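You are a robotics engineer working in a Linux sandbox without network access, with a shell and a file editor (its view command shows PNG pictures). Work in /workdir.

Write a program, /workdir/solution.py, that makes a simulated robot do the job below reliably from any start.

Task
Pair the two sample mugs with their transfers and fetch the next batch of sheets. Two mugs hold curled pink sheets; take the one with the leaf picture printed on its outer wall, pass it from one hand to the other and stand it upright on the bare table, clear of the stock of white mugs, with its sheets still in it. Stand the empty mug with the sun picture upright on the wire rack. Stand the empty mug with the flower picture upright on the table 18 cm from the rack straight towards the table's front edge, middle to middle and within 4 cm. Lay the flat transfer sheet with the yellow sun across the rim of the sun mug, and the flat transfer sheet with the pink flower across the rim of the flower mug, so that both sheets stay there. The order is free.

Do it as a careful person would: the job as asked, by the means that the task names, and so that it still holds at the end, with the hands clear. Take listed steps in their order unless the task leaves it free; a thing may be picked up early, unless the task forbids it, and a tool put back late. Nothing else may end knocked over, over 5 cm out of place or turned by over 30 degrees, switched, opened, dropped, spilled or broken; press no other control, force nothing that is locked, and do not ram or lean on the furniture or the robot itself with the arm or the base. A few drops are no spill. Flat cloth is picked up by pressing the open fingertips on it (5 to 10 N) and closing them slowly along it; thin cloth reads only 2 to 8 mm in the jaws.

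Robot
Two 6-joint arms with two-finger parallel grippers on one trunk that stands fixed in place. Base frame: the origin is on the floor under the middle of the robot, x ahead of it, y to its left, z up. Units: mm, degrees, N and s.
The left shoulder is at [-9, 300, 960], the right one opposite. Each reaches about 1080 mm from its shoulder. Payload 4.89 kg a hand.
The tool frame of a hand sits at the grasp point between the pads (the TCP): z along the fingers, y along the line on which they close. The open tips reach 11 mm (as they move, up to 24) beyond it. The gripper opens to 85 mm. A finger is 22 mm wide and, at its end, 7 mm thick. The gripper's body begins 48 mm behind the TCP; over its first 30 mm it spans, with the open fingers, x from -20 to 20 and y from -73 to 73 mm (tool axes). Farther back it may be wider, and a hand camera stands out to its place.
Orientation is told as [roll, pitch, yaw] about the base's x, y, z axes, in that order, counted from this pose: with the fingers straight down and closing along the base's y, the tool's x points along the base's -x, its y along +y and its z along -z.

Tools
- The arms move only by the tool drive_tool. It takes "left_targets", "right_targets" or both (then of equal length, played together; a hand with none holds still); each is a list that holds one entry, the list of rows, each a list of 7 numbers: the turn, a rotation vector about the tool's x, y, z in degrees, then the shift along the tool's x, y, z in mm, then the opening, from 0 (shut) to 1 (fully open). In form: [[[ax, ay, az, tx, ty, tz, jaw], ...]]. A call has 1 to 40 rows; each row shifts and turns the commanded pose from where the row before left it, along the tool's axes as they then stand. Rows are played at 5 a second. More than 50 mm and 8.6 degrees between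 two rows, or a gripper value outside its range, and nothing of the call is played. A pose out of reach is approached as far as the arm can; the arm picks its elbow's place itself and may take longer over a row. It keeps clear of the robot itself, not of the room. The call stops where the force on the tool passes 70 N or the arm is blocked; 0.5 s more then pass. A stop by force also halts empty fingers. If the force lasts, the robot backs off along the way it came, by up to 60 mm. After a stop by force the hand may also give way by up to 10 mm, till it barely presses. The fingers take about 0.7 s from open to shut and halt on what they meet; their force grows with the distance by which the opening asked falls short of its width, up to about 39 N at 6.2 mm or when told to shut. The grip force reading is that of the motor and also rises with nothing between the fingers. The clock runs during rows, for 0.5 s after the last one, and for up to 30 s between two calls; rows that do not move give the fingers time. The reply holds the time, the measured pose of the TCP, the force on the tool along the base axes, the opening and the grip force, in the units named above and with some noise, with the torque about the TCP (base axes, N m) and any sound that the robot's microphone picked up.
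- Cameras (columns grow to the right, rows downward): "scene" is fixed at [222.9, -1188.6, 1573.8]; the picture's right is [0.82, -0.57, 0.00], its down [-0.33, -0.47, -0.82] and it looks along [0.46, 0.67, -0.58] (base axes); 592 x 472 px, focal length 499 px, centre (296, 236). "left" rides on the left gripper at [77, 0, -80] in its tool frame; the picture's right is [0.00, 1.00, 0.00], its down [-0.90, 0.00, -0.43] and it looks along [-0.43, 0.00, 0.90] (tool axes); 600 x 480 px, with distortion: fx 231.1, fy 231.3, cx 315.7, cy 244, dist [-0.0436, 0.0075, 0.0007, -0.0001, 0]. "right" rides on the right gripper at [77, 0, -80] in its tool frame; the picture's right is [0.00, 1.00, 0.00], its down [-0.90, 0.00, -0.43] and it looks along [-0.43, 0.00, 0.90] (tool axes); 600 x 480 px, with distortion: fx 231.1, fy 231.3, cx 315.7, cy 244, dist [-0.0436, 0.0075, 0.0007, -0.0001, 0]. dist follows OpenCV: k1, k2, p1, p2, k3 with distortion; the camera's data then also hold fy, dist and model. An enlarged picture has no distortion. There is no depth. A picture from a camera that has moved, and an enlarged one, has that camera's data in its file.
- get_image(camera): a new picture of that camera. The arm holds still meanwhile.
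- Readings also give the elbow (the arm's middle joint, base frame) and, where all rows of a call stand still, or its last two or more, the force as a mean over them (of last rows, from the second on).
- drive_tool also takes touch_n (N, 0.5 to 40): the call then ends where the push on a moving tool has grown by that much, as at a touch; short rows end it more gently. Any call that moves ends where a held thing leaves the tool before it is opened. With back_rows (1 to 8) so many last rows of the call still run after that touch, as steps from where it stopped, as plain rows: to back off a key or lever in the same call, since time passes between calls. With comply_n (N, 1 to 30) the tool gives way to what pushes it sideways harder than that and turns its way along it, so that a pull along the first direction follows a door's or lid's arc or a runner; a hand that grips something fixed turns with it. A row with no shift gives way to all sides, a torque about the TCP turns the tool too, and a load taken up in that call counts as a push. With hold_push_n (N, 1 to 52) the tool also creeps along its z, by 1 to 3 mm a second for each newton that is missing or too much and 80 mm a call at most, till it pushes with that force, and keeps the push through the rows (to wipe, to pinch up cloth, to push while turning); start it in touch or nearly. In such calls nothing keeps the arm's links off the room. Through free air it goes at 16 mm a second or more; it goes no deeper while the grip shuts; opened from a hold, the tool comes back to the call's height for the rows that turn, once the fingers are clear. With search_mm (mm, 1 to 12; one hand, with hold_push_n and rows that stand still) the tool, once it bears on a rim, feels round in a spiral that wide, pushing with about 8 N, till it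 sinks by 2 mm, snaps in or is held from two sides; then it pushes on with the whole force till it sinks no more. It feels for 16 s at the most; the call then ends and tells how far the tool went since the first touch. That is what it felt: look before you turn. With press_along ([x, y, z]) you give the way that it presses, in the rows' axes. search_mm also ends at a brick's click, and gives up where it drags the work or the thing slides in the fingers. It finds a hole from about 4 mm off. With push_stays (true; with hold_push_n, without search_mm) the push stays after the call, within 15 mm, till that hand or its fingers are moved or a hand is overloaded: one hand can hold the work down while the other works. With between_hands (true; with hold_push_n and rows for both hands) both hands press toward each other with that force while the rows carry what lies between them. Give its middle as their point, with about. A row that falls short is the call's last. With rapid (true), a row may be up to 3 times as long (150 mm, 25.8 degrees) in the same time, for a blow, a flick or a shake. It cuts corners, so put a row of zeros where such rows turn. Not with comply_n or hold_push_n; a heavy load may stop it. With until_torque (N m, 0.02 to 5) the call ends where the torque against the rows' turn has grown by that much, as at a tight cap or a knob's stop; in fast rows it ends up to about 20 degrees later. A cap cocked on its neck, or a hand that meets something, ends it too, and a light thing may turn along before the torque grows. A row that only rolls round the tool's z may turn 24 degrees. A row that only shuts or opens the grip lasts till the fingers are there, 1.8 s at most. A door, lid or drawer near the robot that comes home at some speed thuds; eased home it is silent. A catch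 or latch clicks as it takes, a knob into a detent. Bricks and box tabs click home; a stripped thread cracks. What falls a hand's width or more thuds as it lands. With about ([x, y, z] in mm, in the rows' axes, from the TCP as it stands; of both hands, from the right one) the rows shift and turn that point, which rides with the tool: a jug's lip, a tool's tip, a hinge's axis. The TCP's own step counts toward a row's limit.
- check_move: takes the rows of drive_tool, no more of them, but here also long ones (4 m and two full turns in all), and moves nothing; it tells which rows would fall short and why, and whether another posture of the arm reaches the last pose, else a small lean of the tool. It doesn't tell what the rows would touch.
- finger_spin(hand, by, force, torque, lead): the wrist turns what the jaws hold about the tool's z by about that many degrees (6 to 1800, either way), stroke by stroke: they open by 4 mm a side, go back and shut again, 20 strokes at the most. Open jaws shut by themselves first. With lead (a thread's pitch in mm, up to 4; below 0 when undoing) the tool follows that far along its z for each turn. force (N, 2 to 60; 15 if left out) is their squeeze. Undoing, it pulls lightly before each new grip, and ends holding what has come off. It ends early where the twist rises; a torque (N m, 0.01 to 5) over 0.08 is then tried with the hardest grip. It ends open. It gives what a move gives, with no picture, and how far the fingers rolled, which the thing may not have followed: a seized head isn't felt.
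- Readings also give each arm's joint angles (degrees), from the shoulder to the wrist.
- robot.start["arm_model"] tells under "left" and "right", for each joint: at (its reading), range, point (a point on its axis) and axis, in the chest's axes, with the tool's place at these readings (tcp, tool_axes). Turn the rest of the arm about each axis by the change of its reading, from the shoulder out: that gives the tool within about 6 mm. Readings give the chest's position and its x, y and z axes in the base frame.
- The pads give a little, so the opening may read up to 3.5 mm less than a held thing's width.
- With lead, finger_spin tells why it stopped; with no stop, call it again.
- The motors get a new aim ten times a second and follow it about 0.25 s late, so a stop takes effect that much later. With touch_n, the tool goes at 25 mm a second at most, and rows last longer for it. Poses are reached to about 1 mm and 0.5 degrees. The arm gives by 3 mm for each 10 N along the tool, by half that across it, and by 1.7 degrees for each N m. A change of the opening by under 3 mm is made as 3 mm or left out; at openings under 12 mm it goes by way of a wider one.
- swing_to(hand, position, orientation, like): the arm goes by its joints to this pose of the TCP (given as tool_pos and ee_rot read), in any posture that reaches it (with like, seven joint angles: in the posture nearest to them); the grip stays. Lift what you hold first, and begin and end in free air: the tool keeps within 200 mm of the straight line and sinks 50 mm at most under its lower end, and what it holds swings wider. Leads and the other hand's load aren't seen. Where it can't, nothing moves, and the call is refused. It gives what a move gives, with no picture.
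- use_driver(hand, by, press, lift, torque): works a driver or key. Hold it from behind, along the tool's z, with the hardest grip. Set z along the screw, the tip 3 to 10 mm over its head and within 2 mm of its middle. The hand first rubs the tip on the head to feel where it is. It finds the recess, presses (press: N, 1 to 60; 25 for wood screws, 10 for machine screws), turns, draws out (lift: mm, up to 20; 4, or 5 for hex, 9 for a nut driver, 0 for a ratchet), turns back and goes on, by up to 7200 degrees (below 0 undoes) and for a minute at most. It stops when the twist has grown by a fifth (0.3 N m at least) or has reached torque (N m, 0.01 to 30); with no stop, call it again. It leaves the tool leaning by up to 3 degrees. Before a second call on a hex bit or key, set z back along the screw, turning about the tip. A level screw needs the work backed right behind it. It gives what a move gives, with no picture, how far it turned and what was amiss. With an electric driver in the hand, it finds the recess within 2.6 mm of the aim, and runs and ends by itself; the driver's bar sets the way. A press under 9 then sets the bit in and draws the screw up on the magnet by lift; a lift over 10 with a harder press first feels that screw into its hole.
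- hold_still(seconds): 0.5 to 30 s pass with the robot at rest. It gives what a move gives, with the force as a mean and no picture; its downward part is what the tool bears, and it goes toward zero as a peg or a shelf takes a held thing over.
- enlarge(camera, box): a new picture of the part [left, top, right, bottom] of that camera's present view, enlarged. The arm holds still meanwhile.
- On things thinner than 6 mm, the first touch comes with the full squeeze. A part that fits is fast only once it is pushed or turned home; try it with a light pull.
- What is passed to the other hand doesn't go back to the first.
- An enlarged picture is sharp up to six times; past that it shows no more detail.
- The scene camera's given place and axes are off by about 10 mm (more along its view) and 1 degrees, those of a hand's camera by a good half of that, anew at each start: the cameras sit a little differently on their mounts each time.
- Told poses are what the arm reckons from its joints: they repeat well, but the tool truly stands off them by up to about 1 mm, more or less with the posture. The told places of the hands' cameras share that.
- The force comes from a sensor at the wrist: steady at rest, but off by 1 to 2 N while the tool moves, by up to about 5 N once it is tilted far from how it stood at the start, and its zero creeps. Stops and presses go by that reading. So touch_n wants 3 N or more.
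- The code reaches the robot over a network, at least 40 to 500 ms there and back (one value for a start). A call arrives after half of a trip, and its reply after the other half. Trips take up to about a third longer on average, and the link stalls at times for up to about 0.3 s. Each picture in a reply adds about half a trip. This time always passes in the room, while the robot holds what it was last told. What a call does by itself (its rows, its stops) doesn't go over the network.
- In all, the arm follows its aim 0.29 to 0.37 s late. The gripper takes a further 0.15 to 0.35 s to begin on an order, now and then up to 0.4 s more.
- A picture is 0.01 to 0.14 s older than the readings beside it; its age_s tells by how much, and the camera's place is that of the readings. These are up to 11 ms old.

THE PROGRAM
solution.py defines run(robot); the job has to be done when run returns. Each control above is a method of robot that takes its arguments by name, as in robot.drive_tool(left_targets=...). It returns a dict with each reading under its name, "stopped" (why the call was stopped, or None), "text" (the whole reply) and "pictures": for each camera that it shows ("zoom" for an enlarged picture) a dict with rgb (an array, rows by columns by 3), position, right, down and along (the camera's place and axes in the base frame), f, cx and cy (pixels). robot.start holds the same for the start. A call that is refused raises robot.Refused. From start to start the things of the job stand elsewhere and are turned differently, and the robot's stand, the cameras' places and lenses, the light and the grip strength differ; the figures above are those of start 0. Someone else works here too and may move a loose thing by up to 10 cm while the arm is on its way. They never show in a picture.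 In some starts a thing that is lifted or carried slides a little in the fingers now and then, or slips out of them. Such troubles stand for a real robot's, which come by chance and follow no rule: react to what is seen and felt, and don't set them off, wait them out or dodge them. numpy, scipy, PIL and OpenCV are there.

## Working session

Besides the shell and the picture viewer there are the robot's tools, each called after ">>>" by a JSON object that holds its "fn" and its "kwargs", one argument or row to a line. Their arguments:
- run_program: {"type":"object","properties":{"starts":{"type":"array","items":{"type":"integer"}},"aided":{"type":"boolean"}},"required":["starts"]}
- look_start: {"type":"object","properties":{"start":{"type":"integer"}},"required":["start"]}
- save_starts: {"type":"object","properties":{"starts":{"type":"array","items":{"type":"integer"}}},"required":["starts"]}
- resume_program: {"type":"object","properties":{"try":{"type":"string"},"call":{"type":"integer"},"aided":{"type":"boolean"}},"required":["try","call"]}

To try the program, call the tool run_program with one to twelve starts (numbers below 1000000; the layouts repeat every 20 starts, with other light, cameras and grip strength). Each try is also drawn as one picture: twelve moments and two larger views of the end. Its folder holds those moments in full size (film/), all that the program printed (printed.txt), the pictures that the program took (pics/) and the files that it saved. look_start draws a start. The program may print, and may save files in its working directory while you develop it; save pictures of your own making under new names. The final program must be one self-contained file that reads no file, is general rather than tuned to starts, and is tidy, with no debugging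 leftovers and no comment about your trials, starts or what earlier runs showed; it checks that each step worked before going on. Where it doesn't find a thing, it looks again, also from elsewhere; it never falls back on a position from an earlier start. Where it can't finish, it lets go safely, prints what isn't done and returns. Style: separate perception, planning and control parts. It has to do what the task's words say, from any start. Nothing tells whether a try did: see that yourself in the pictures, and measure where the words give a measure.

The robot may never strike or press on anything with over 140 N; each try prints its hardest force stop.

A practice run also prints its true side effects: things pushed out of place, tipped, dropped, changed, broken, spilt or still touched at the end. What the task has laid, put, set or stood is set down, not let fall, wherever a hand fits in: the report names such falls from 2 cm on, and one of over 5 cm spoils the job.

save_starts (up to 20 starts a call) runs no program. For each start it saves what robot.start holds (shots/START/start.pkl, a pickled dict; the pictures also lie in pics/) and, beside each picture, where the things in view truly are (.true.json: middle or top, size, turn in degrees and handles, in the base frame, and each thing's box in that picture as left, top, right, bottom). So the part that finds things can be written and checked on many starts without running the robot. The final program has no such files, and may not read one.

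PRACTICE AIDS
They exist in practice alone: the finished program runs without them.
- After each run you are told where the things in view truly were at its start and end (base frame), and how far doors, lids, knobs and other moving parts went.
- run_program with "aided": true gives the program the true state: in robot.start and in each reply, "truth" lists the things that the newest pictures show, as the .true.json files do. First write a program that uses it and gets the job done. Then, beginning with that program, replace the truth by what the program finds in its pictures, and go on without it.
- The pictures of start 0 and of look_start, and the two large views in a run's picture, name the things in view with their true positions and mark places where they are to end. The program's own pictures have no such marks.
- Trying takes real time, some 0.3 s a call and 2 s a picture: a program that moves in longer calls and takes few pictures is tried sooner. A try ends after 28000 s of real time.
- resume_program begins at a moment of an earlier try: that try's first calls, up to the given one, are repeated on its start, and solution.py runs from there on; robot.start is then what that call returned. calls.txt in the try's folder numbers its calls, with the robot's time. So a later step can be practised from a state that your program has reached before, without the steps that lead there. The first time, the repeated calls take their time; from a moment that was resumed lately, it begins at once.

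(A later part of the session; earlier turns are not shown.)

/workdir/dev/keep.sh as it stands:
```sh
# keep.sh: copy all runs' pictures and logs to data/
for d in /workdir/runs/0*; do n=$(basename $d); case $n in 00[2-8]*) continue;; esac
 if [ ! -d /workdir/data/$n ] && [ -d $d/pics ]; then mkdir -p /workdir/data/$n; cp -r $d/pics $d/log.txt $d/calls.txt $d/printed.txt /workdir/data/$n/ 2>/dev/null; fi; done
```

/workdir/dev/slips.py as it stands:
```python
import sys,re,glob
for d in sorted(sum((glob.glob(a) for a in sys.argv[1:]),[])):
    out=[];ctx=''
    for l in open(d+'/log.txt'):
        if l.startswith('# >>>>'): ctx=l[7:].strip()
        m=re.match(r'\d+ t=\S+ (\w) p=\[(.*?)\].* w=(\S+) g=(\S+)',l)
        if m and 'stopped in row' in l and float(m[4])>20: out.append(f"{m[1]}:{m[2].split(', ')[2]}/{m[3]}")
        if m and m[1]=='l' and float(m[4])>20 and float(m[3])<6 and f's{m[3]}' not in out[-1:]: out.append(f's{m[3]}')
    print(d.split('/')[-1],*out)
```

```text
truly, at the start (base frame, mm): leaf holder mug middle [806.0, -825.0, 903.0], turned 128.0 degrees; work table top [686.0, 305.0, 760.0], turned -90.0 degrees; sun mug middle [647.0, -360.0, 808.0], turned 0.0 degrees; cooling rack top [758.0, 30.0, 780.0], turned -90.0 degrees; sun transfer sheet middle [470.0, -350.0, 760.0], its own corners [[419.0, -311.0, 760.0], [428.0, -399.0, 760.0], [521.0, -389.0, 760.0], [512.0, -301.0, 760.0]], 100% lying open; flower mug middle [829.0, -341.0, 808.0], turned 13.0 degrees; flower transfer sheet middle [460.0, -210.0, 760.0], its own corners [[420.0, -160.0, 760.0], [407.0, -247.0, 760.0], [500.0, -260.0, 760.0], [513.0, -173.0, 760.0]], 100% lying open; wire cooling rack middle [758.0, 30.0, 770.0], turned -90.0 degrees; blank mug middle [474.0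, -781.0, 808.0], turned -138.0 degrees; blank mug middle [484.0, -696.0, 808.0], turned -49.0 degrees; blank mug middle [463.0, -865.0, 808.0], turned -121.0 degrees; blank mug middle [482.0, -611.0, 808.0], turned -53.0 degrees; tape strip middle [583.0, -776.0, 934.0], its own corners [[569.0, -753.0, 932.0], [560.0, -761.0, 932.0], [596.0, -799.0, 937.0], [604.0, -791.0, 937.0]], 100% lying open; blank mug middle [481.0, -942.0, 808.0], turned -128.0 degrees; tape strip middle [615.0, -811.0, 951.0], its own corners [[605.0, -791.0, 937.0], [596.0, -799.0, 937.0], [625.0, -830.0, 966.0], [634.0, -822.0, 966.0]], 100% lying open; blank mug middle [551.0, -652.0, 808.0], turned 118.0 degrees
truly, at the end (base frame, mm): leaf holder mug middle [736.0, 327.0, 808.0], turned -48.0 degrees; work table top [686.0, 305.0, 760.0], turned -90.0 degrees; sun mug middle [772.0, 27.0, 828.0], turned 2.0 degrees; cooling rack top [758.0, 30.0, 780.0], turned -90.0 degrees; sun transfer sheet middle [752.0, 27.0, 876.0], its own corners [[691.0, 48.0, 875.0], [727.0, -32.0, 875.0], [813.0, 6.0, 875.0], [776.0, 87.0, 875.0]], 100% lying open; flower mug middle [594.0, 31.0, 808.0], turned 4.0 degrees; flower transfer sheet middle [574.0, 31.0, 856.0], its own corners [[510.0, 38.0, 854.0], [562.0, -32.0, 855.0], [637.0, 23.0, 855.0], [585.0, 94.0, 855.0]], 100% lying open; leaf transfer sheet middle [709.0, 351.0, 814.0], its own corners [[697.0, 316.0, 767.0], [740.0, 372.0, 767.0], [742.0, 370.0, 861.0], [698.0, 315.0, 861.0]], 7% lying open; leaf transfer sheet middle [714.0, 349.0, 814.0], its own corners [[698.0, 315.0, 767.0], [748.0, 365.0, 767.0], [750.0, 365.0, 861.0], [698.0, 315.0, 861.0]], 5% lying open; hills transfer sheet middle [718.0, 344.0, 814.0], its own corners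 [[707.0, 308.0, 767.0], [749.0, 365.0, 767.0], [750.0, 364.0, 861.0], [709.0, 307.0, 861.0]], 7% lying open; blank mug middle [510.0, -507.0, 808.0], turned 44.0 degrees; blank mug middle [592.0, -493.0, 808.0], turned 45.0 degrees; blank mug middle [675.0, -479.0, 808.0], turned 39.0 degrees; blank mug middle [584.0, -575.0, 808.0], turned 44.0 degrees; blank mug middle [482.0, -611.0, 808.0], turned -53.0 degrees; blank mug middle [733.0, -502.0, 808.0], turned -131.0 degrees
truly, parts that move: temperature dial turns from -55 (shut) to 55 (open) degrees: -0 at the start, -0 to -0 on the way, -0 at the end; tape roll turns from 0 (shut) to 360 (open) degrees: 3.3 at the start, 3.3 to 3.3 on the way, 3.3 at the end; brown gift box lid turns from 0 (shut) to 125 (open) degrees: -0 at the start, -0 to -0 on the way, -0 at the end
The job is done.

start 2084: the program ran to its end; ended at 355 s after 162 calls; force stops 0; side effects: none; picture: runs/016_start2084/film.png
truly, at the start (base frame, mm): leaf holder mug middle [806.0, -825.0, 903.0], turned 128.0 degrees; work table top [686.0, 305.0, 760.0], turned -90.0 degrees; sun mug middle [647.0, -360.0, 808.0], turned 0.0 degrees; cooling rack top [768.0, -166.0, 780.0], turned -90.0 degrees; sun transfer sheet middle [470.0, -350.0, 760.0], its own corners [[419.0, -311.0, 760.0], [428.0, -399.0, 760.0], [521.0, -389.0, 760.0], [512.0, -301.0, 760.0]], 100% lying open; flower mug middle [847.0, -360.0, 808.0], turned 0.0 degrees; flower transfer sheet middle [460.0, -210.0, 760.0], its own corners [[420.0, -160.0, 760.0], [407.0, -247.0, 760.0], [500.0, -260.0, 760.0], [513.0, -173.0, 760.0]], 100% lying open; blank mug middle [463.0, -865.0, 808.0], turned -121.0 degrees; blank mug middle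 [474.0, -781.0, 808.0], turned -138.0 degrees; blank mug middle [484.0, -696.0, 808.0], turned -49.0 degrees; tape strip middle [582.0, -776.0, 934.0], its own corners [[569.0, -753.0, 932.0], [560.0, -761.0, 932.0], [596.0, -799.0, 937.0], [604.0, -791.0, 937.0]], 100% lying open; blank mug middle [482.0, -611.0, 808.0], turned -53.0 degrees; blank mug middle [481.0, -942.0, 808.0], turned -128.0 degrees; wire cooling rack middle [768.0, -166.0, 770.0], turned -90.0 degrees; tape strip middle [615.0, -811.0, 951.0], its own corners [[604.0, -791.0, 937.0], [596.0, -799.0, 937.0], [625.0, -831.0, 966.0], [634.0, -822.0, 966.0]], 100% lying open; blank mug middle [569.0, -858.0, 808.0], turned -30.0 degrees
truly, at the end (base frame, mm): leaf holder mug middle [817.0, 124.0, 808.0], turned -61.0 degrees; work table top [686.0, 305.0, 760.0], turned -90.0 degrees; sun mug middle [785.0, -168.0, 828.0], turned -1.0 degrees; cooling rack top [768.0, -166.0, 780.0], turned -90.0 degrees; sun transfer sheet middle [765.0, -166.0, 876.0], its own corners [[704.0, -145.0, 875.0], [740.0, -226.0, 875.0], [825.0, -187.0, 875.0], [790.0, -107.0, 875.0]], 100% lying open; flower mug middle [605.0, -165.0, 808.0], turned -1.0 degrees; flower transfer sheet middle [585.0, -164.0, 856.0], its own corners [[524.0, -142.0, 855.0], [559.0, -223.0, 855.0], [645.0, -186.0, 855.0], [611.0, -105.0, 855.0]], 100% lying open; blank mug middle [510.0, -507.0, 808.0], turned 44.0 degrees; blank mug middle [592.0, -493.0, 808.0], turned 45.0 degrees; blank mug middle [675.0, -480.0, 808.0], turned 39.0 degrees; temperature dial middle [649.0, 703.0, 856.0], turned to -0.0 degrees (shut -55.0, open 55.0); wire cooling rack middle [768.0, -166.0, 770.0], turned -90.0 degrees; blank mug middle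 [584.0, -575.0, 808.0], turned 44.0 degrees; blank mug middle [482.0, -611.0, 808.0], turned -53.0 degrees; blank mug middle [733.0, -502.0, 808.0], turned -131.0 degrees; blank mug middle [643.0, -586.0, 808.0], turned -128.0 degrees
truly, parts that move: temperature dial turns from -55 (shut) to 55 (open) degrees: -0 at the start, -0 to -0 on the way, -0 at the end; tape roll turns from 0 (shut) to 360 (open) degrees: 3.3 at the start, 3.3 to 3.3 on the way, 3.3 at the end; brown gift box lid turns from 0 (shut) to 125 (open) degrees: -0 at the start, -0 to -0 on the way, -0 at the end
The job is done.

start 2105: the program ran to its end; ended at 329 s after 162 calls; force stops 0; side effects: none; picture: runs/016_start2105/film.png
truly, at the start (base frame, mm): leaf holder mug middle [806.0, -775.0, 903.0], turned 128.0 degrees; work table top [686.0, 355.0, 760.0], turned -90.0 degrees; sun mug middle [647.0, -310.0, 808.0], turned 0.0 degrees; cooling rack top [756.0, -93.0, 780.0], turned -90.0 degrees; sun transfer sheet middle [470.0, -300.0, 760.0], its own corners [[419.0, -261.0, 760.0], [428.0, -349.0, 760.0], [521.0, -339.0, 760.0], [512.0, -251.0, 760.0]], 100% lying open; flower mug middle [851.0, -294.0, 808.0], turned 59.0 degrees; flower transfer sheet middle [460.0, -160.0, 760.0], its own corners [[420.0, -110.0, 760.0], [407.0, -197.0, 760.0], [500.0, -210.0, 760.0], [513.0, -123.0, 760.0]], 100% lying open; tape strip middle [583.0, -726.0, 934.0], its own corners [[569.0, -703.0, 932.0], [560.0, -711.0, 932.0], [596.0, -749.0, 937.0], [604.0, -741.0, 937.0]], 100% lying open; tape strip middle [615.0, -761.0, 951.0], its own corners [[605.0, -741.0, 937.0], [596.0, -749.0, 937.0], [625.0, -780.0, 966.0], [634.0, -772.0, 966.0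]], 100% lying open; blank mug middle [474.0, -731.0, 808.0], turned -138.0 degrees; blank mug middle [484.0, -646.0, 808.0], turned -49.0 degrees; tape strip middle [645.0, -793.0, 967.0], its own corners [[634.0, -772.0, 966.0], [625.0, -781.0, 966.0], [655.0, -813.0, 962.0], [664.0, -805.0, 962.0]], 100% lying open; blank mug middle [463.0, -815.0, 808.0], turned -121.0 degrees; blank mug middle [624.0, -656.0, 903.0], turned 123.0 degrees; tape roll middle [642.0, -790.0, 920.0], turned to 3.3 degrees (shut 0.0, open 360.0); tape dispenser middle [628.0, -774.0, 894.0], turned -47.0 degrees
truly, at the end (base frame, mm): leaf holder mug middle [797.0, 204.0, 808.0], turned -60.0 degrees; work table top [686.0, 355.0, 760.0], turned -90.0 degrees; sun mug middle [770.0, -94.0, 828.0], turned -1.0 degrees; cooling rack top [756.0, -93.0, 780.0], turned -90.0 degrees; sun transfer sheet middle [750.0, -93.0, 876.0], its own corners [[689.0, -72.0, 874.0], [725.0, -152.0, 875.0], [811.0, -114.0, 875.0], [775.0, -34.0, 875.0]], 100% lying open; flower mug middle [591.0, -92.0, 808.0], turned 4.0 degrees; flower transfer sheet middle [572.0, -90.0, 856.0], its own corners [[510.0, -73.0, 854.0], [550.0, -151.0, 855.0], [634.0, -108.0, 855.0], [593.0, -30.0, 855.0]], 100% lying open; blank mug middle [510.0, -457.0, 808.0], turned 44.0 degrees; blank mug middle [592.0, -443.0, 808.0], turned 45.0 degrees; blank mug middle [675.0, -429.0, 808.0], turned 39.0 degrees; blank mug middle [584.0, -525.0, 808.0], turned 44.0 degrees; blank mug middle [482.0, -561.0, 808.0], turned -53.0 degrees; leaf transfer sheet middle [776.0, 233.0, 814.0], its own corners [[757.0, 200.0, 767.0], [811.0, 246.0, 767.0], [812.0, 245.0, 861.0], [757.0, 200.0, 861.0]], 5% lying open; blank mug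 middle [643.0, -536.0, 808.0], turned -128.0 degrees; leaf transfer sheet middle [781.0, 230.0, 814.0], its own corners [[758.0, 200.0, 767.0], [818.0, 238.0, 767.0], [818.0, 238.0, 861.0], [758.0, 200.0, 861.0]], 5% lying open; blank mug middle [733.0, -452.0, 808.0], turned -131.0 degrees
truly, parts that move: tape roll turns from 0 (shut) to 360 (open) degrees: 3.3 at the start, 3.3 to 3.3 on the way, 3.3 at the end
The job is done.

start 2127: the program ran to its end; ended at 334 s after 162 calls; force stops 0; side effects: none; picture: runs/016_start2127/film.png
truly, at the start (base frame, mm): leaf holder mug middle [806.0, -875.0, 903.0], turned 128.0 degrees; work table top [686.0, 255.0, 760.0], turned -90.0 degrees; sun mug middle [647.0, -410.0, 808.0], turned 0.0 degrees; cooling rack top [737.0, -184.0, 780.0], turned -90.0 degrees; sun transfer sheet middle [470.0, -400.0, 760.0], its own corners [[419.0, -361.0, 760.0], [428.0, -449.0, 760.0], [521.0, -439.0, 760.0], [512.0, -351.0, 760.0]], 100% lying open; flower mug middle [826.0, -386.0, 808.0], turned 133.0 degrees; flower transfer sheet middle [460.0, -260.0, 760.0], its own corners [[420.0, -210.0, 760.0], [407.0, -297.0, 760.0], [500.0, -310.0, 760.0], [513.0, -223.0, 760.0]], 100% lying open; blank mug middle [592.0, -543.0, 808.0], turned 45.0 degrees; blank mug middle [510.0, -557.0, 808.0], turned 44.0 degrees; blank mug middle [648.0, -700.0, 903.0], turned -45.0 degrees; blank mug middle [675.0, -530.0, 808.0], turned 39.0 degrees; blank mug middle [584.0, -625.0, 808.0], turned 44.0 degrees; blank mug middle [643.0, -636.0, 808.0], turned -128.0 degrees; blank mug middle [803.0, -624.0, 903.0], turned -60.0 degrees; blank mug middle [482.0, -661.0, 808.0], turned -53.0 degrees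; blank mug middle [733.0, -552.0, 808.0], turned -131.0 degrees
truly, at the end (base frame, mm): leaf holder mug middle [795.0, 105.0, 808.0], turned -60.0 degrees; work table top [686.0, 255.0, 760.0], turned -90.0 degrees; sun mug middle [753.0, -184.0, 828.0], turned 1.0 degrees; cooling rack top [737.0, -184.0, 780.0], turned -90.0 degrees; sun transfer sheet middle [732.0, -183.0, 876.0], its own corners [[671.0, -162.0, 874.0], [707.0, -242.0, 875.0], [793.0, -204.0, 875.0], [757.0, -124.0, 875.0]], 100% lying open; flower mug middle [546.0, -200.0, 808.0], turned -125.0 degrees; flower transfer sheet middle [553.0, -184.0, 856.0], its own corners [[494.0, -160.0, 854.0], [526.0, -242.0, 855.0], [613.0, -208.0, 855.0], [581.0, -126.0, 855.0]], 100% lying open; temperature dial middle [649.0, 653.0, 856.0], turned to -0.0 degrees (shut -55.0, open 55.0); wire cooling rack middle [737.0, -184.0, 770.0], turned -90.0 degrees; blank mug middle [510.0, -557.0, 808.0], turned 44.0 degrees; blank mug middle [592.0, -543.0, 808.0], turned 45.0 degrees; blank mug middle [675.0, -530.0, 808.0], turned 39.0 degrees; mug press middle [715.0, 727.0, 827.0], turned -90.0 degrees; leaf transfer sheet middle [774.0, 135.0, 814.0], its own corners [[755.0, 103.0, 767.0], [808.0, 149.0, 767.0], [810.0, 147.0, 861.0], [756.0, 102.0, 861.0]], 7% lying open; leaf transfer sheet middle [779.0, 132.0, 814.0], its own corners [[755.0, 102.0, 767.0], [815.0, 141.0, 767.0], [816.0, 139.0, 861.0], [756.0, 101.0, 861.0]], 6% lying open; blank mug middle [733.0, -552.0, 808.0], turned -131.0 degrees
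truly, parts that move: temperature dial turns from -55 (shut) to 55 (open) degrees: -0 at the start, -0 to -0 on the way, -0 at the end; tape roll turns from 0 (shut) to 360 (open) degrees: 3.3 at the start, 3.3 to 3.3 on the way, 3.3 at the end; brown gift box lid turns from 0 (shut) to 125 (open) degrees: -0 at the start, -0 to -0 on the way, -0 at the end
The job is done.

start 2149: the program ran to its end; ended at 355 s after 162 calls; force stops 0; side effects: none; picture: runs/016_start2149/film.png
truly, at the start (base frame, mm): leaf holder mug middle [806.0, -825.0, 903.0], turned 128.0 degrees; work table top [686.0, 305.0, 760.0], turned -90.0 degrees; sun mug middle [647.0, -360.0, 808.0], turned 0.0 degrees; cooling rack top [739.0, -113.0, 780.0], turned -90.0 degrees; sun transfer sheet middle [470.0, -350.0, 760.0], its own corners [[419.0, -311.0, 760.0], [428.0, -399.0, 760.0], [521.0, -389.0, 760.0], [512.0, -301.0, 760.0]], 100% lying open; flower mug middle [837.0, -365.0, 808.0], turned -16.0 degrees; flower transfer sheet middle [460.0, -210.0, 760.0], its own corners [[420.0, -160.0, 760.0], [407.0, -247.0, 760.0], [500.0, -260.0, 760.0], [513.0, -173.0, 760.0]], 100% lying open; wire cooling rack middle [739.0, -113.0, 770.0], turned -90.0 degrees; blank mug middle [474.0, -781.0, 808.0], turned -138.0 degrees; blank mug middle [463.0, -865.0, 808.0], turned -121.0 degrees; blank mug middle [484.0, -696.0, 808.0], turned -49.0 degrees; tape strip middle [582.0, -776.0, 934.0], its own corners [[569.0, -753.0, 932.0], [560.0, -761.0, 932.0], [596.0, -799.0, 937.0], [604.0, -791.0, 937.0]], 100% lying open; blank mug middle [482.0, -611.0, 808.0], turned -53.0 degrees; blank mug middle [481.0, -942.0, 808.0], turned -128.0 degrees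; tape strip middle [615.0, -811.0, 951.0], its own corners [[604.0, -791.0, 937.0], [596.0, -799.0, 937.0], [625.0, -831.0, 966.0], [634.0, -822.0, 966.0]], 100% lying open
truly, at the end (base frame, mm): leaf holder mug middle [792.0, 186.0, 808.0], turned -58.0 degrees; work table top [686.0, 305.0, 760.0], turned -90.0 degrees; sun mug middle [754.0, -112.0, 828.0], turned 2.0 degrees; cooling rack top [739.0, -113.0, 780.0], turned -90.0 degrees; sun transfer sheet middle [735.0, -111.0, 876.0], its own corners [[674.0, -91.0, 874.0], [710.0, -171.0, 875.0], [796.0, -132.0, 875.0], [759.0, -52.0, 875.0]], 100% lying open; flower mug middle [573.0, -116.0, 808.0], turned -19.0 degrees; flower transfer sheet middle [554.0, -110.0, 856.0], its own corners [[494.0, -89.0, 854.0], [530.0, -169.0, 855.0], [615.0, -130.0, 855.0], [579.0, -50.0, 855.0]], 100% lying open; blank mug middle [510.0, -507.0, 808.0], turned 44.0 degrees; blank mug middle [592.0, -493.0, 808.0], turned 45.0 degrees; blank mug middle [675.0, -480.0, 808.0], turned 39.0 degrees; wire cooling rack middle [739.0, -113.0, 770.0], turned -90.0 degrees; leaf transfer sheet middle [770.0, 214.0, 815.0], its own corners [[753.0, 181.0, 768.0], [803.0, 230.0, 767.0], [806.0, 227.0, 861.0], [754.0, 180.0, 862.0]], 8% lying open; leaf transfer sheet middle [775.0, 212.0, 815.0], its own corners [[753.0, 181.0, 768.0], [810.0, 223.0, 767.0], [813.0, 220.0, 861.0], [754.0, 180.0, 862.0]], 8% lying open; hills transfer sheet middle [778.0, 206.0, 815.0], its own corners [[761.0, 172.0, 767.0], [811.0, 222.0, 767.0], [813.0, 220.0, 861.0], [762.0, 171.0, 861.0]], 8% lying open; blank mug middle [584.0, -575.0, 808.0], turned 44.0 degrees; blank mug middle [482.0, -611.0, 808.0], turned -53.0 degrees
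truly, parts that move: temperature dial turns from -55 (shut) to 55 (open) degrees: -0 at the start, -0 to -0 on the way, -0 at the end; tape roll turns from 0 (shut) to 360 (open) degrees: 3.3 at the start, 3.3 to 3.3 on the way, 3.3 at the end; brown gift box lid turns from 0 (shut) to 125 (open) degrees: -0 at the start, -0 to -0 on the way, -0 at the end
The job is done.

start 2171: the program ran to its end; ended at 353 s after 160 calls; force stops 0; side effects: none; picture: runs/016_start2171/film.png
truly, at the start (base frame, mm): leaf holder mug middle [806.0, -825.0, 903.0], turned 128.0 degrees; work table top [686.0, 305.0, 760.0], turned -90.0 degrees; sun mug middle [647.0, -360.0, 808.0], turned 0.0 degrees; cooling rack top [755.0, -31.0, 780.0], turned -90.0 degrees; sun transfer sheet middle [470.0, -350.0, 760.0], its own corners [[419.0, -311.0, 760.0], [428.0, -399.0, 760.0], [521.0, -389.0, 760.0], [512.0, -301.0, 760.0]], 100% lying open; flower mug middle [853.0, -333.0, 808.0], turned 96.0 degrees; flower transfer sheet middle [460.0, -210.0, 760.0], its own corners [[420.0, -160.0, 760.0], [407.0, -247.0, 760.0], [500.0, -260.0, 760.0], [513.0, -173.0, 760.0]], 100% lying open; blank mug middle [484.0, -696.0, 808.0], turned -49.0 degrees; tape strip middle [583.0, -776.0, 934.0], its own corners [[569.0, -753.0, 932.0], [560.0, -761.0, 932.0], [596.0, -799.0, 937.0], [604.0, -791.0, 937.0]], 100% lying open; blank mug middle [474.0, -781.0, 808.0], turned -138.0 degrees; blank mug middle [482.0, -611.0, 808.0], turned -53.0 degrees; blank mug middle [463.0, -865.0, 808.0], turned -121.0 degrees; tape strip middle [615.0, -811.0, 951.0], its own corners [[605.0, -791.0, 937.0], [596.0, -799.0, 937.0], [625.0, -830.0, 966.0], [634.0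, -822.0, 966.0]], 100% lying open; blank mug middle [551.0, -652.0, 808.0], turned 118.0 degrees; blank mug middle [624.0, -706.0, 903.0], turned 123.0 degrees; blank mug middle [580.0, -763.0, 808.0], turned -45.0 degrees
truly, at the end (base frame, mm): leaf holder mug middle [754.0, 245.0, 808.0], turned -59.0 degrees; work table top [686.0, 305.0, 760.0], turned -90.0 degrees; sun mug middle [771.0, -33.0, 828.0], turned -1.0 degrees; cooling rack top [755.0, -31.0, 780.0], turned -90.0 degrees; sun transfer sheet middle [751.0, -31.0, 876.0], its own corners [[690.0, -11.0, 875.0], [726.0, -91.0, 875.0], [812.0, -52.0, 875.0], [775.0, 28.0, 875.0]], 100% lying open; flower mug middle [564.0, -45.0, 808.0], turned -121.0 degrees; flower transfer sheet middle [569.0, -30.0, 856.0], its own corners [[507.0, -15.0, 854.0], [550.0, -91.0, 855.0], [632.0, -45.0, 855.0], [588.0, 32.0, 855.0]], 100% lying open; blank mug middle [510.0, -507.0, 808.0], turned 44.0 degrees; leaf transfer sheet middle [732.0, 274.0, 814.0], its own corners [[715.0, 240.0, 767.0], [768.0, 287.0, 767.0], [768.0, 288.0, 861.0], [715.0, 241.0, 861.0]], 6% lying open; blank mug middle [592.0, -493.0, 808.0], turned 45.0 degrees; leaf transfer sheet middle [738.0, 271.0, 814.0], its own corners [[716.0, 240.0, 767.0], [775.0, 280.0, 767.0], [775.0, 280.0, 861.0], [715.0, 240.0, 861.0]], 6% lying open; hills transfer sheet middle [740.0, 265.0, 814.0], its own corners [[724.0, 231.0, 767.0], [775.0, 279.0, 767.0], [775.0, 280.0, 861.0], [724.0, 231.0, 861.0]], 5% lying open; blank mug middle [675.0, -479.0, 808.0], turned 39.0 degrees; blank mug middle [584.0, -575.0, 808.0], turned 44.0 degrees; blank mug middle [482.0, -611.0, 808.0], turned -53.0 degrees; blank mug middle [733.0, -502.0, 808.0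], turned -131.0 degrees
truly, parts that move: tape roll turns from 0 (shut) to 360 (open) degrees: 3.3 at the start, 3.3 to 3.3 on the way, 3.3 at the end; brown gift box lid turns from 0 (shut) to 125 (open) degrees: -0 at the start, -0 to -0 on the way, -0 at the end
The job is done.

start 2193: the program ran to its end; ended at 373 s after 162 calls; force stops 0; side effects: none; picture: runs/016_start2193/film.png
truly, at the start (base frame, mm): leaf holder mug middle [756.0, -875.0, 903.0], turned 128.0 degrees; work table top [636.0, 255.0, 760.0], turned -90.0 degrees; sun mug middle [597.0, -410.0, 808.0], turned 0.0 degrees; cooling rack top [696.0, -217.0, 780.0], turned -90.0 degrees; sun transfer sheet middle [420.0, -400.0, 760.0], its own corners [[369.0, -361.0, 760.0], [378.0, -449.0, 760.0], [471.0, -439.0, 760.0], [462.0, -351.0, 760.0]], 100% lying open; flower mug middle [797.0, -410.0, 808.0], turned 0.0 degrees; flower transfer sheet middle [410.0, -260.0, 760.0], its own corners [[370.0, -210.0, 760.0], [357.0, -297.0, 760.0], [450.0, -310.0, 760.0], [463.0, -223.0, 760.0]], 100% lying open; blank mug middle [434.0, -746.0, 808.0], turned -49.0 degrees; blank mug middle [424.0, -831.0, 808.0], turned -138.0 degrees; wire cooling rack middle [696.0, -217.0, 770.0], turned -90.0 degrees; blank mug middle [413.0, -915.0, 808.0], turned -121.0 degrees; blank mug middle [432.0, -661.0, 808.0], turned -53.0 degrees; tape strip middle [532.0, -826.0, 934.0], its own corners [[519.0, -803.0, 932.0], [510.0, -811.0, 932.0], [545.0, -849.0, 937.0], [554.0, -841.0, 937.0]], 100% lying open; blank mug middle [431.0, -992.0, 808.0], turned -128.0 degrees; tape strip middle [565.0, -861.0, 951.0], its own corners [[554.0, -841.0, 937.0], [546.0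, -849.0, 937.0], [575.0, -881.0, 966.0], [584.0, -872.0, 966.0]], 100% lying open; blank mug middle [501.0, -702.0, 808.0], turned 118.0 degrees
truly, at the end (base frame, mm): leaf holder mug middle [747.0, 104.0, 808.0], turned -59.0 degrees; work table top [636.0, 255.0, 760.0], turned -90.0 degrees; sun mug middle [713.0, -219.0, 828.0], turned 0.0 degrees; cooling rack top [696.0, -217.0, 780.0], turned -90.0 degrees; sun transfer sheet middle [693.0, -218.0, 876.0], its own corners [[632.0, -197.0, 875.0], [667.0, -277.0, 875.0], [753.0, -239.0, 875.0], [718.0, -159.0, 875.0]], 100% lying open; flower mug middle [533.0, -217.0, 808.0], turned 0.0 degrees; flower transfer sheet middle [513.0, -215.0, 856.0], its own corners [[455.0, -188.0, 855.0], [482.0, -272.0, 855.0], [571.0, -243.0, 855.0], [545.0, -159.0, 855.0]], 100% lying open; wire cooling rack middle [696.0, -217.0, 770.0], turned -90.0 degrees; temperature dial middle [599.0, 653.0, 856.0], turned to -0.0 degrees (shut -55.0, open 55.0); blank mug middle [542.0, -543.0, 808.0], turned 45.0 degrees; blank mug middle [460.0, -557.0, 808.0], turned 44.0 degrees; blank mug middle [625.0, -530.0, 808.0], turned 39.0 degrees; mug press middle [665.0, 727.0, 827.0], turned -90.0 degrees; leaf transfer sheet middle [726.0, 133.0, 814.0], its own corners [[707.0, 101.0, 767.0], [760.0, 147.0, 767.0], [762.0, 145.0, 861.0], [708.0, 100.0, 861.0]], 7% lying open; blank mug middle [683.0, -552.0, 808.0], turned -131.0 degrees; brown gift box lid middle [906.0, 499.0, 864.0], turned to -0.0 degrees (shut 0.0, open 125.0)
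truly, parts that move: brown gift box lid turns from 0 (shut) to 125 (open) degrees: -0 at the start, -0 to -0 on the way, -0 at the end; tape roll turns from 0 (shut) to 360 (open) degrees: 3.3 at the start, 3.3 to 3.3 on the way, 3.3 at the end; temperature dial turns from -55 (shut) to 55 (open) degrees: -0 at the start, -0 to -0 on the way, -0 at the end
The job is done.

start 2216: the program ran to its end; ended at 363 s after 170 calls; force stops 0; side effects: none; picture: runs/016_start2216/film.png
truly, at the start (base frame, mm): leaf holder mug middle [756.0, -875.0, 903.0], turned 128.0 degrees; work table top [636.0, 255.0, 760.0], turned -90.0 degrees; sun mug middle [597.0, -410.0, 808.0], turned 0.0 degrees; cooling rack top [700.0, -209.0, 780.0], turned -90.0 degrees; sun transfer sheet middle [420.0, -400.0, 760.0], its own corners [[369.0, -361.0, 760.0], [378.0, -449.0, 760.0], [471.0, -439.0, 760.0], [462.0, -351.0, 760.0]], 100% lying open; flower mug middle [792.0, -395.0, 808.0], turned 121.0 degrees; flower transfer sheet middle [410.0, -260.0, 760.0], its own corners [[370.0, -210.0, 760.0], [357.0, -297.0, 760.0], [450.0, -310.0, 760.0], [463.0, -223.0, 760.0]], 100% lying open; wire cooling rack middle [700.0, -209.0, 770.0], turned -90.0 degrees; blank mug middle [434.0, -746.0, 808.0], turned -49.0 degrees; blank mug middle [424.0, -831.0, 808.0], turned -138.0 degrees; blank mug middle [413.0, -915.0, 808.0], turned -121.0 degrees; blank mug middle [432.0, -661.0, 808.0], turned -53.0 degrees; tape strip middle [532.0, -826.0, 934.0], its own corners [[519.0, -803.0, 932.0], [510.0, -811.0, 932.0], [545.0, -849.0, 937.0], [554.0, -841.0, 937.0]], 100% lying open; tape strip middle [565.0, -861.0, 951.0], its own corners [[554.0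, -841.0, 937.0], [546.0, -849.0, 937.0], [575.0, -881.0, 966.0], [584.0, -872.0, 966.0]], 100% lying open; blank mug middle [431.0, -992.0, 808.0], turned -128.0 degrees; blank mug middle [501.0, -702.0, 808.0], turned 118.0 degrees
truly, at the end (base frame, mm): leaf holder mug middle [744.0, 107.0, 808.0], turned -55.0 degrees; work table top [636.0, 255.0, 760.0], turned -90.0 degrees; sun mug middle [716.0, -209.0, 828.0], turned 0.0 degrees; cooling rack top [700.0, -209.0, 780.0], turned -90.0 degrees; sun transfer sheet middle [697.0, -208.0, 876.0], its own corners [[636.0, -187.0, 875.0], [673.0, -267.0, 875.0], [758.0, -228.0, 875.0], [722.0, -148.0, 875.0]], 100% lying open; flower mug middle [509.0, -223.0, 808.0], turned -126.0 degrees; flower transfer sheet middle [516.0, -207.0, 856.0], its own corners [[458.0, -179.0, 854.0], [485.0, -263.0, 855.0], [574.0, -235.0, 855.0], [548.0, -151.0, 855.0]], 100% lying open; mug press middle [665.0, 727.0, 827.0], turned -90.0 degrees; wire cooling rack middle [700.0, -209.0, 770.0], turned -90.0 degrees; leaf transfer sheet middle [722.0, 135.0, 814.0], its own corners [[705.0, 101.0, 767.0], [756.0, 149.0, 767.0], [757.0, 149.0, 861.0], [705.0, 100.0, 861.0]], 6% lying open; leaf transfer sheet middle [727.0, 132.0, 814.0], its own corners [[705.0, 101.0, 767.0], [763.0, 142.0, 767.0], [764.0, 142.0, 861.0], [705.0, 100.0, 861.0]], 6% lying open; brown gift box lid middle [906.0, 499.0, 864.0], turned to -0.0 degrees (shut 0.0, open 125.0); hills transfer sheet middle [729.0, 127.0, 815.0], its own corners [[713.0, 93.0, 767.0], [764.0, 142.0, 768.0], [764.0, 142.0, 862.0], [714.0, 92.0, 861.0]], 6% lying open; blank mug middle [900.0, 283.0, 808.0], turned -90.0 degrees; mug gift box middle [915.0, 500.0, 812.0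], turned -87.0 degrees
truly, parts that move: brown gift box lid turns from 0 (shut) to 125 (open) degrees: -0 at the start, -0 to -0 on the way, -0 at the end; tape roll turns from 0 (shut) to 360 (open) degrees: 3.3 at the start, 3.3 to 3.3 on the way, 3.3 at the end
The job is done.

start 2238: the program ran to its end; ended at 397 s after 160 calls; force stops 0; side effects: none; picture: runs/016_start2238/film.png
truly, at the start (base frame, mm): leaf holder mug middle [806.0, -775.0, 903.0], turned 128.0 degrees; work table top [686.0, 355.0, 760.0], turned -90.0 degrees; sun mug middle [647.0, -310.0, 808.0], turned 0.0 degrees; cooling rack top [750.0, 87.0, 780.0], turned -90.0 degrees; sun transfer sheet middle [470.0, -300.0, 760.0], its own corners [[419.0, -261.0, 760.0], [428.0, -349.0, 760.0], [521.0, -339.0, 760.0], [512.0, -251.0, 760.0]], 100% lying open; flower mug middle [847.0, -310.0, 808.0], turned 0.0 degrees; flower transfer sheet middle [460.0, -160.0, 760.0], its own corners [[420.0, -110.0, 760.0], [407.0, -197.0, 760.0], [500.0, -210.0, 760.0], [513.0, -123.0, 760.0]], 100% lying open; tape strip middle [583.0, -726.0, 934.0], its own corners [[569.0, -703.0, 932.0], [560.0, -711.0, 932.0], [596.0, -749.0, 937.0], [604.0, -741.0, 937.0]], 100% lying open; blank mug middle [484.0, -646.0, 808.0], turned -49.0 degrees; blank mug middle [474.0, -731.0, 808.0], turned -138.0 degrees; blank mug middle [463.0, -815.0, 808.0], turned -121.0 degrees; blank mug middle [482.0, -561.0, 808.0], turned -53.0 degrees; tape strip middle [615.0, -761.0, 951.0], its own corners [[605.0, -741.0, 937.0], [596.0, -749.0, 937.0], [625.0, -780.0, 966.0], [634.0, -772.0, 966.0]], 100% lying open; blank mug middle [624.0, -656.0, 903.0], turned 123.0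 degrees; blank mug middle [551.0, -602.0, 808.0], turned 118.0 degrees; blank mug middle [580.0, -713.0, 808.0], turned -45.0 degrees
truly, at the end (base frame, mm): leaf holder mug middle [737.0, 388.0, 808.0], turned -46.0 degrees; work table top [686.0, 355.0, 760.0], turned -90.0 degrees; sun mug middle [765.0, 86.0, 828.0], turned 3.0 degrees; cooling rack top [750.0, 87.0, 780.0], turned -90.0 degrees; sun transfer sheet middle [746.0, 86.0, 876.0], its own corners [[683.0, 101.0, 874.0], [726.0, 24.0, 875.0], [808.0, 70.0, 875.0], [765.0, 147.0, 875.0]], 100% lying open; flower mug middle [586.0, 86.0, 808.0], turned -1.0 degrees; flower transfer sheet middle [567.0, 86.0, 856.0], its own corners [[503.0, 91.0, 854.0], [558.0, 22.0, 855.0], [631.0, 81.0, 855.0], [576.0, 150.0, 855.0]], 100% lying open; leaf transfer sheet middle [709.0, 411.0, 814.0], its own corners [[699.0, 375.0, 767.0], [740.0, 433.0, 767.0], [741.0, 432.0, 861.0], [700.0, 374.0, 861.0]], 7% lying open; blank mug middle [510.0, -457.0, 808.0], turned 44.0 degrees; leaf transfer sheet middle [715.0, 409.0, 814.0], its own corners [[700.0, 375.0, 767.0], [749.0, 427.0, 767.0], [750.0, 426.0, 861.0], [701.0, 374.0, 861.0]], 6% lying open; hills transfer sheet middle [719.0, 404.0, 814.0], its own corners [[710.0, 368.0, 767.0], [749.0, 426.0, 767.0], [750.0, 426.0, 861.0], [711.0, 367.0, 861.0]], 6% lying open; blank mug middle [592.0, -443.0, 808.0], turned 45.0 degrees; blank mug middle [675.0, -429.0, 808.0], turned 39.0 degrees; blank mug middle [584.0, -525.0, 808.0], turned 44.0 degrees; blank mug middle [482.0, -561.0, 808.0], turned -53.0 degrees; blank mug middle [643.0, -536.0, 808.0], turned -128.0 degrees
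truly, parts that move: tape roll turns from 0 (shut) to 360 (open) degrees: 3.3 at the start, 3.3 to 3.3 on the way, 3.3 at the end; brown gift box lid turns from 0 (shut) to 125 (open) degrees: -0 at the start, -0 to -0 on the way, -0 at the end
The job is done.
```

```bash
cd /workdir && bash dev/keep.sh; for d in data/016*; do echo $d $(grep "# find_slide" $d/log.txt | cut -d' ' -f3) "|" $(grep -c '!!!!' $d/log.txt); done; python3 dev/slips.py 'data/016*'; grep -n -B8 -A8 "has slid" data/016_start2021/log.txt | grep -v fetch_leaf | cut -c1-165 | head -50
```

```text
data/016_start2000 -0.0 -0.0 -0.0 -1.0 -0.0 -0.0 | 0
data/016_start2021 21.0 -0.0 -0.0 -1.0 -1.0 15.0 -0.0 0.0 | 3
data/016_start2042 -0.0 -0.0 0.0 0.0 -0.0 -0.0 | 0
data/016_start2063 -0.0 -0.0 -0.0 -1.0 0.0 -0.0 | 0
data/016_start2084 -0.0 -0.0 -0.0 -1.0 -0.0 -0.0 | 0
data/016_start2105 -0.0 -0.0 -0.0 -0.0 -0.0 -0.0 | 0
data/016_start2127 -0.0 -0.0 -0.0 -0.0 -0.0 -0.0 | 0
data/016_start2149 -0.0 -0.0 -0.0 -0.0 0.0 -0.0 | 0
data/016_start2171 -0.0 -0.0 1.0 1.0 -0.0 -0.0 | 0
data/016_start2193 -0.0 1.0 -1.0 -1.0 -0.0 -0.0 | 0
data/016_start2216 -0.0 -0.0 6.0 6.0 0.0 -0.0 | 0
data/016_start2238 -0.0 -0.0 -1.0 -1.0 -0.0 -0.0 | 0
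016_start2000 l:797.0/79.2 r:867.0/5.9 r:847.7/5.9 s1.1
016_start2021 r:960.8/79.2 l:799.3/78.8 r:864.4/5.8 r:869.4/5.8 r:849.1/6.1 s1.1
016_start2042 l:796.6/78.4 r:867.7/6.0 r:860.2/5.6 s1.2
016_start2063 l:796.3/78.8 r:868.4/6.0 r:848.8/5.2 s1.2
016_start2084 l:798.2/78.7 r:868.3/5.5 r:847.7/6.0 s1.2
016_start2105 l:796.6/78.4 r:867.1/5.6 r:847.9/5.6 s1.3
016_start2127 l:796.8/79.2 r:868.4/5.9 r:847.9/5.9 s1.1
016_start2149 l:797.6/78.8 r:868.2/6.0 r:848.9/5.5 s1.2
016_start2171 l:804.0/78.0 r:867.7/5.7 r:848.3/5.9 s1.1
016_start2193 l:796.0/79.2 s1.7 s1.2 s1.7
016_start2216 l:798.4/79.0 r:867.3/6.1 r:847.1/5.7 s1.1
016_start2238 l:798.9/78.5 r:868.7/5.8 r:848.3/6.1 s1.1
40-24 get_image {'camera': 'right'}
41-# fit_rim (array([ 816.1, -838.7,  951.5]), 'guess', array([ 816.2, -839. ,  952.2]))
42-25 t=59.1 r p=[816.8, -838.4, 939.7] r=[0.2, 28.1, 156.1] F=[0.2, -0.3, -0.7] M=[0.02, -0.02, 0.06] w=85.3 g=0.1 
43-26 t=60.6 r p=[816.3, -838.1, 939.7] r=[0.1, 28.1, 156.1] F=[0.67, 0.03, -0.61] M=[-0.05, 0.03, 0.02] w=79.2 g=28.4 
44-27 get_image {'camera': 'right'}
45-28 t=62.9 r p=[816.2, -838.2, 960.8] r=[0.1, 28.2, 156.1] F=[0.4, 0.4, -0.4] M=[-0.07, -0.01, -0.01] w=79.2 g=28.3 
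46-29 get_image {'camera': 'right'}
47-# find_slide 21.0
48:# !!!! lift_leaf_mug the mug has slid in the fingers
50-# >>>> clear_hands
51-30 t=64.5 r p=[816.2, -838.3, 960.8] r=[0.1, 28.2, 156.1] F=[0.3, 0.4, -2.5] M=[-0.08, -0.08, 0.01] w=79.2 g=28.2 ["stopped in row 4 (right hand): the force on th
52-31 t=65.8 r p=[816.2, -838.2, 960.9] r=[0.1, 28.2, 156.1] F=[0.49, 0.26, -2.26] M=[-0.07, 0.0, 0.0] w=85.3 g=0.0 
53-32 t=67.8 r p=[798.7, -830.4, 995.4] r=[0.1, 28.2, 156.1] F=[0.5, -0.2, -1.8] M=[-0.01, -0.04, 0.03] w=85.3 g=0.1 
54-33 t=69.1 r p=[798.6, -830.1, 1042.2] r=[0.1, 28.2, 156.1] F=[0.1, 0.1, -1.6] M=[-0.06, -0.07, 0.02] w=85.3 g=0.0 
55-# >>>> survey
56-34 t=76.3 r p=[560.8, -299.7, 1079.0] r=[0.0, 0.0, 0.0] F=[0.4, -0.2, -0.1] M=[0.04, 0.05, 0.01] w=85.3 g=0.1 
57-35 get_image {'camera': 'right'}
--
139-# fit_rim (array([ 629.7, -359.7,  855.8]), 'guess', array([ 629.2, -360. ,  856.7]))
140-90 t=191.1 r p=[593.3, -370.5, 890.2] r=[0.2, 0.0, -74.8] F=[0.24, 0.05, 0.15] M=[0.02, 0.0, 0.02] w=38.2 g=0.0 
141-91 t=193.9 r p=[593.1, -369.3, 849.3] r=[0.2, 0.0, -74.8] F=[-0.2, -0.5, 1.1] M=[0.08, -0.03, 0.03] w=38.2 g=0.1 
142-92 t=196.0 r p=[593.2, -369.4, 849.3] r=[0.2, 0.0, -74.9] F=[0.07, -0.38, 0.78] M=[0.08, 0.0, -0.03] w=5.8 g=27.1 
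143-93 get_image {'camera': 'right'}
144-94 t=198.0 r p=[593.4, -369.0, 891.2] r=[-0.4, 0.1, -74.8] F=[-0.2, 0.2, -3.8] M=[-0.05, 0.11, 0.0] w=5.8 g=26.7 
145-95 get_image {'camera': 'right'}
146-# find_slide 15.0
147:# !!!! move_mug the mug has slid in the fingers
148-# >>>> clear_hands
149-96 t=199.7 r p=[593.1, -369.5, 876.1] r=[0.1, 0.1, -75.3] F=[0.2, -0.3, -3.0] M=[0.02, 0.15, 0.01] w=5.8 g=27.0 
150-97 t=201.8 r p=[592.9, -369.6, 864.4] r=[0.2, 0.1, -75.3] F=[0.4, 0.4, -1.8] M=[-0.09, 0.1, 0.03] w=5.8 g=26.9 ["stopped in row 8 (right hand): the force on the 
151-98 t=204.0 r p=[593.0, -369.6, 864.7] r=[0.1, 0.0, -75.3] F=[0.26, 0.03, -0.11] M=[0.01, 0.05, 0.03] w=36.0 g=0.0 
152-99 t=205.9 r p=[593.1, -369.6, 904.7] r=[0.2, 0.0, -75.3] F=[0.1, 0.5, -0.8] M=[-0.06, 0.03, 0.0] w=36.0 g=0.2 
153-100 t=207.7 r p=[593.0, -369.5, 1042.0] r=[0.2, 0.0, -75.3] F=[-0.1, 0.1, -0.7] M=[0.0, 0.0, 0.0] w=36.0 g=0.0 
154-# >>>> survey
155-101 t=211.6 r p=[559.7, -300.4, 1079.8] r=[-0.2, 0.0, 0.3] F=[0.0, -0.5, -0.2] M=[0.08, 0.0, 0.01] w=85.3 g=0.1 
```

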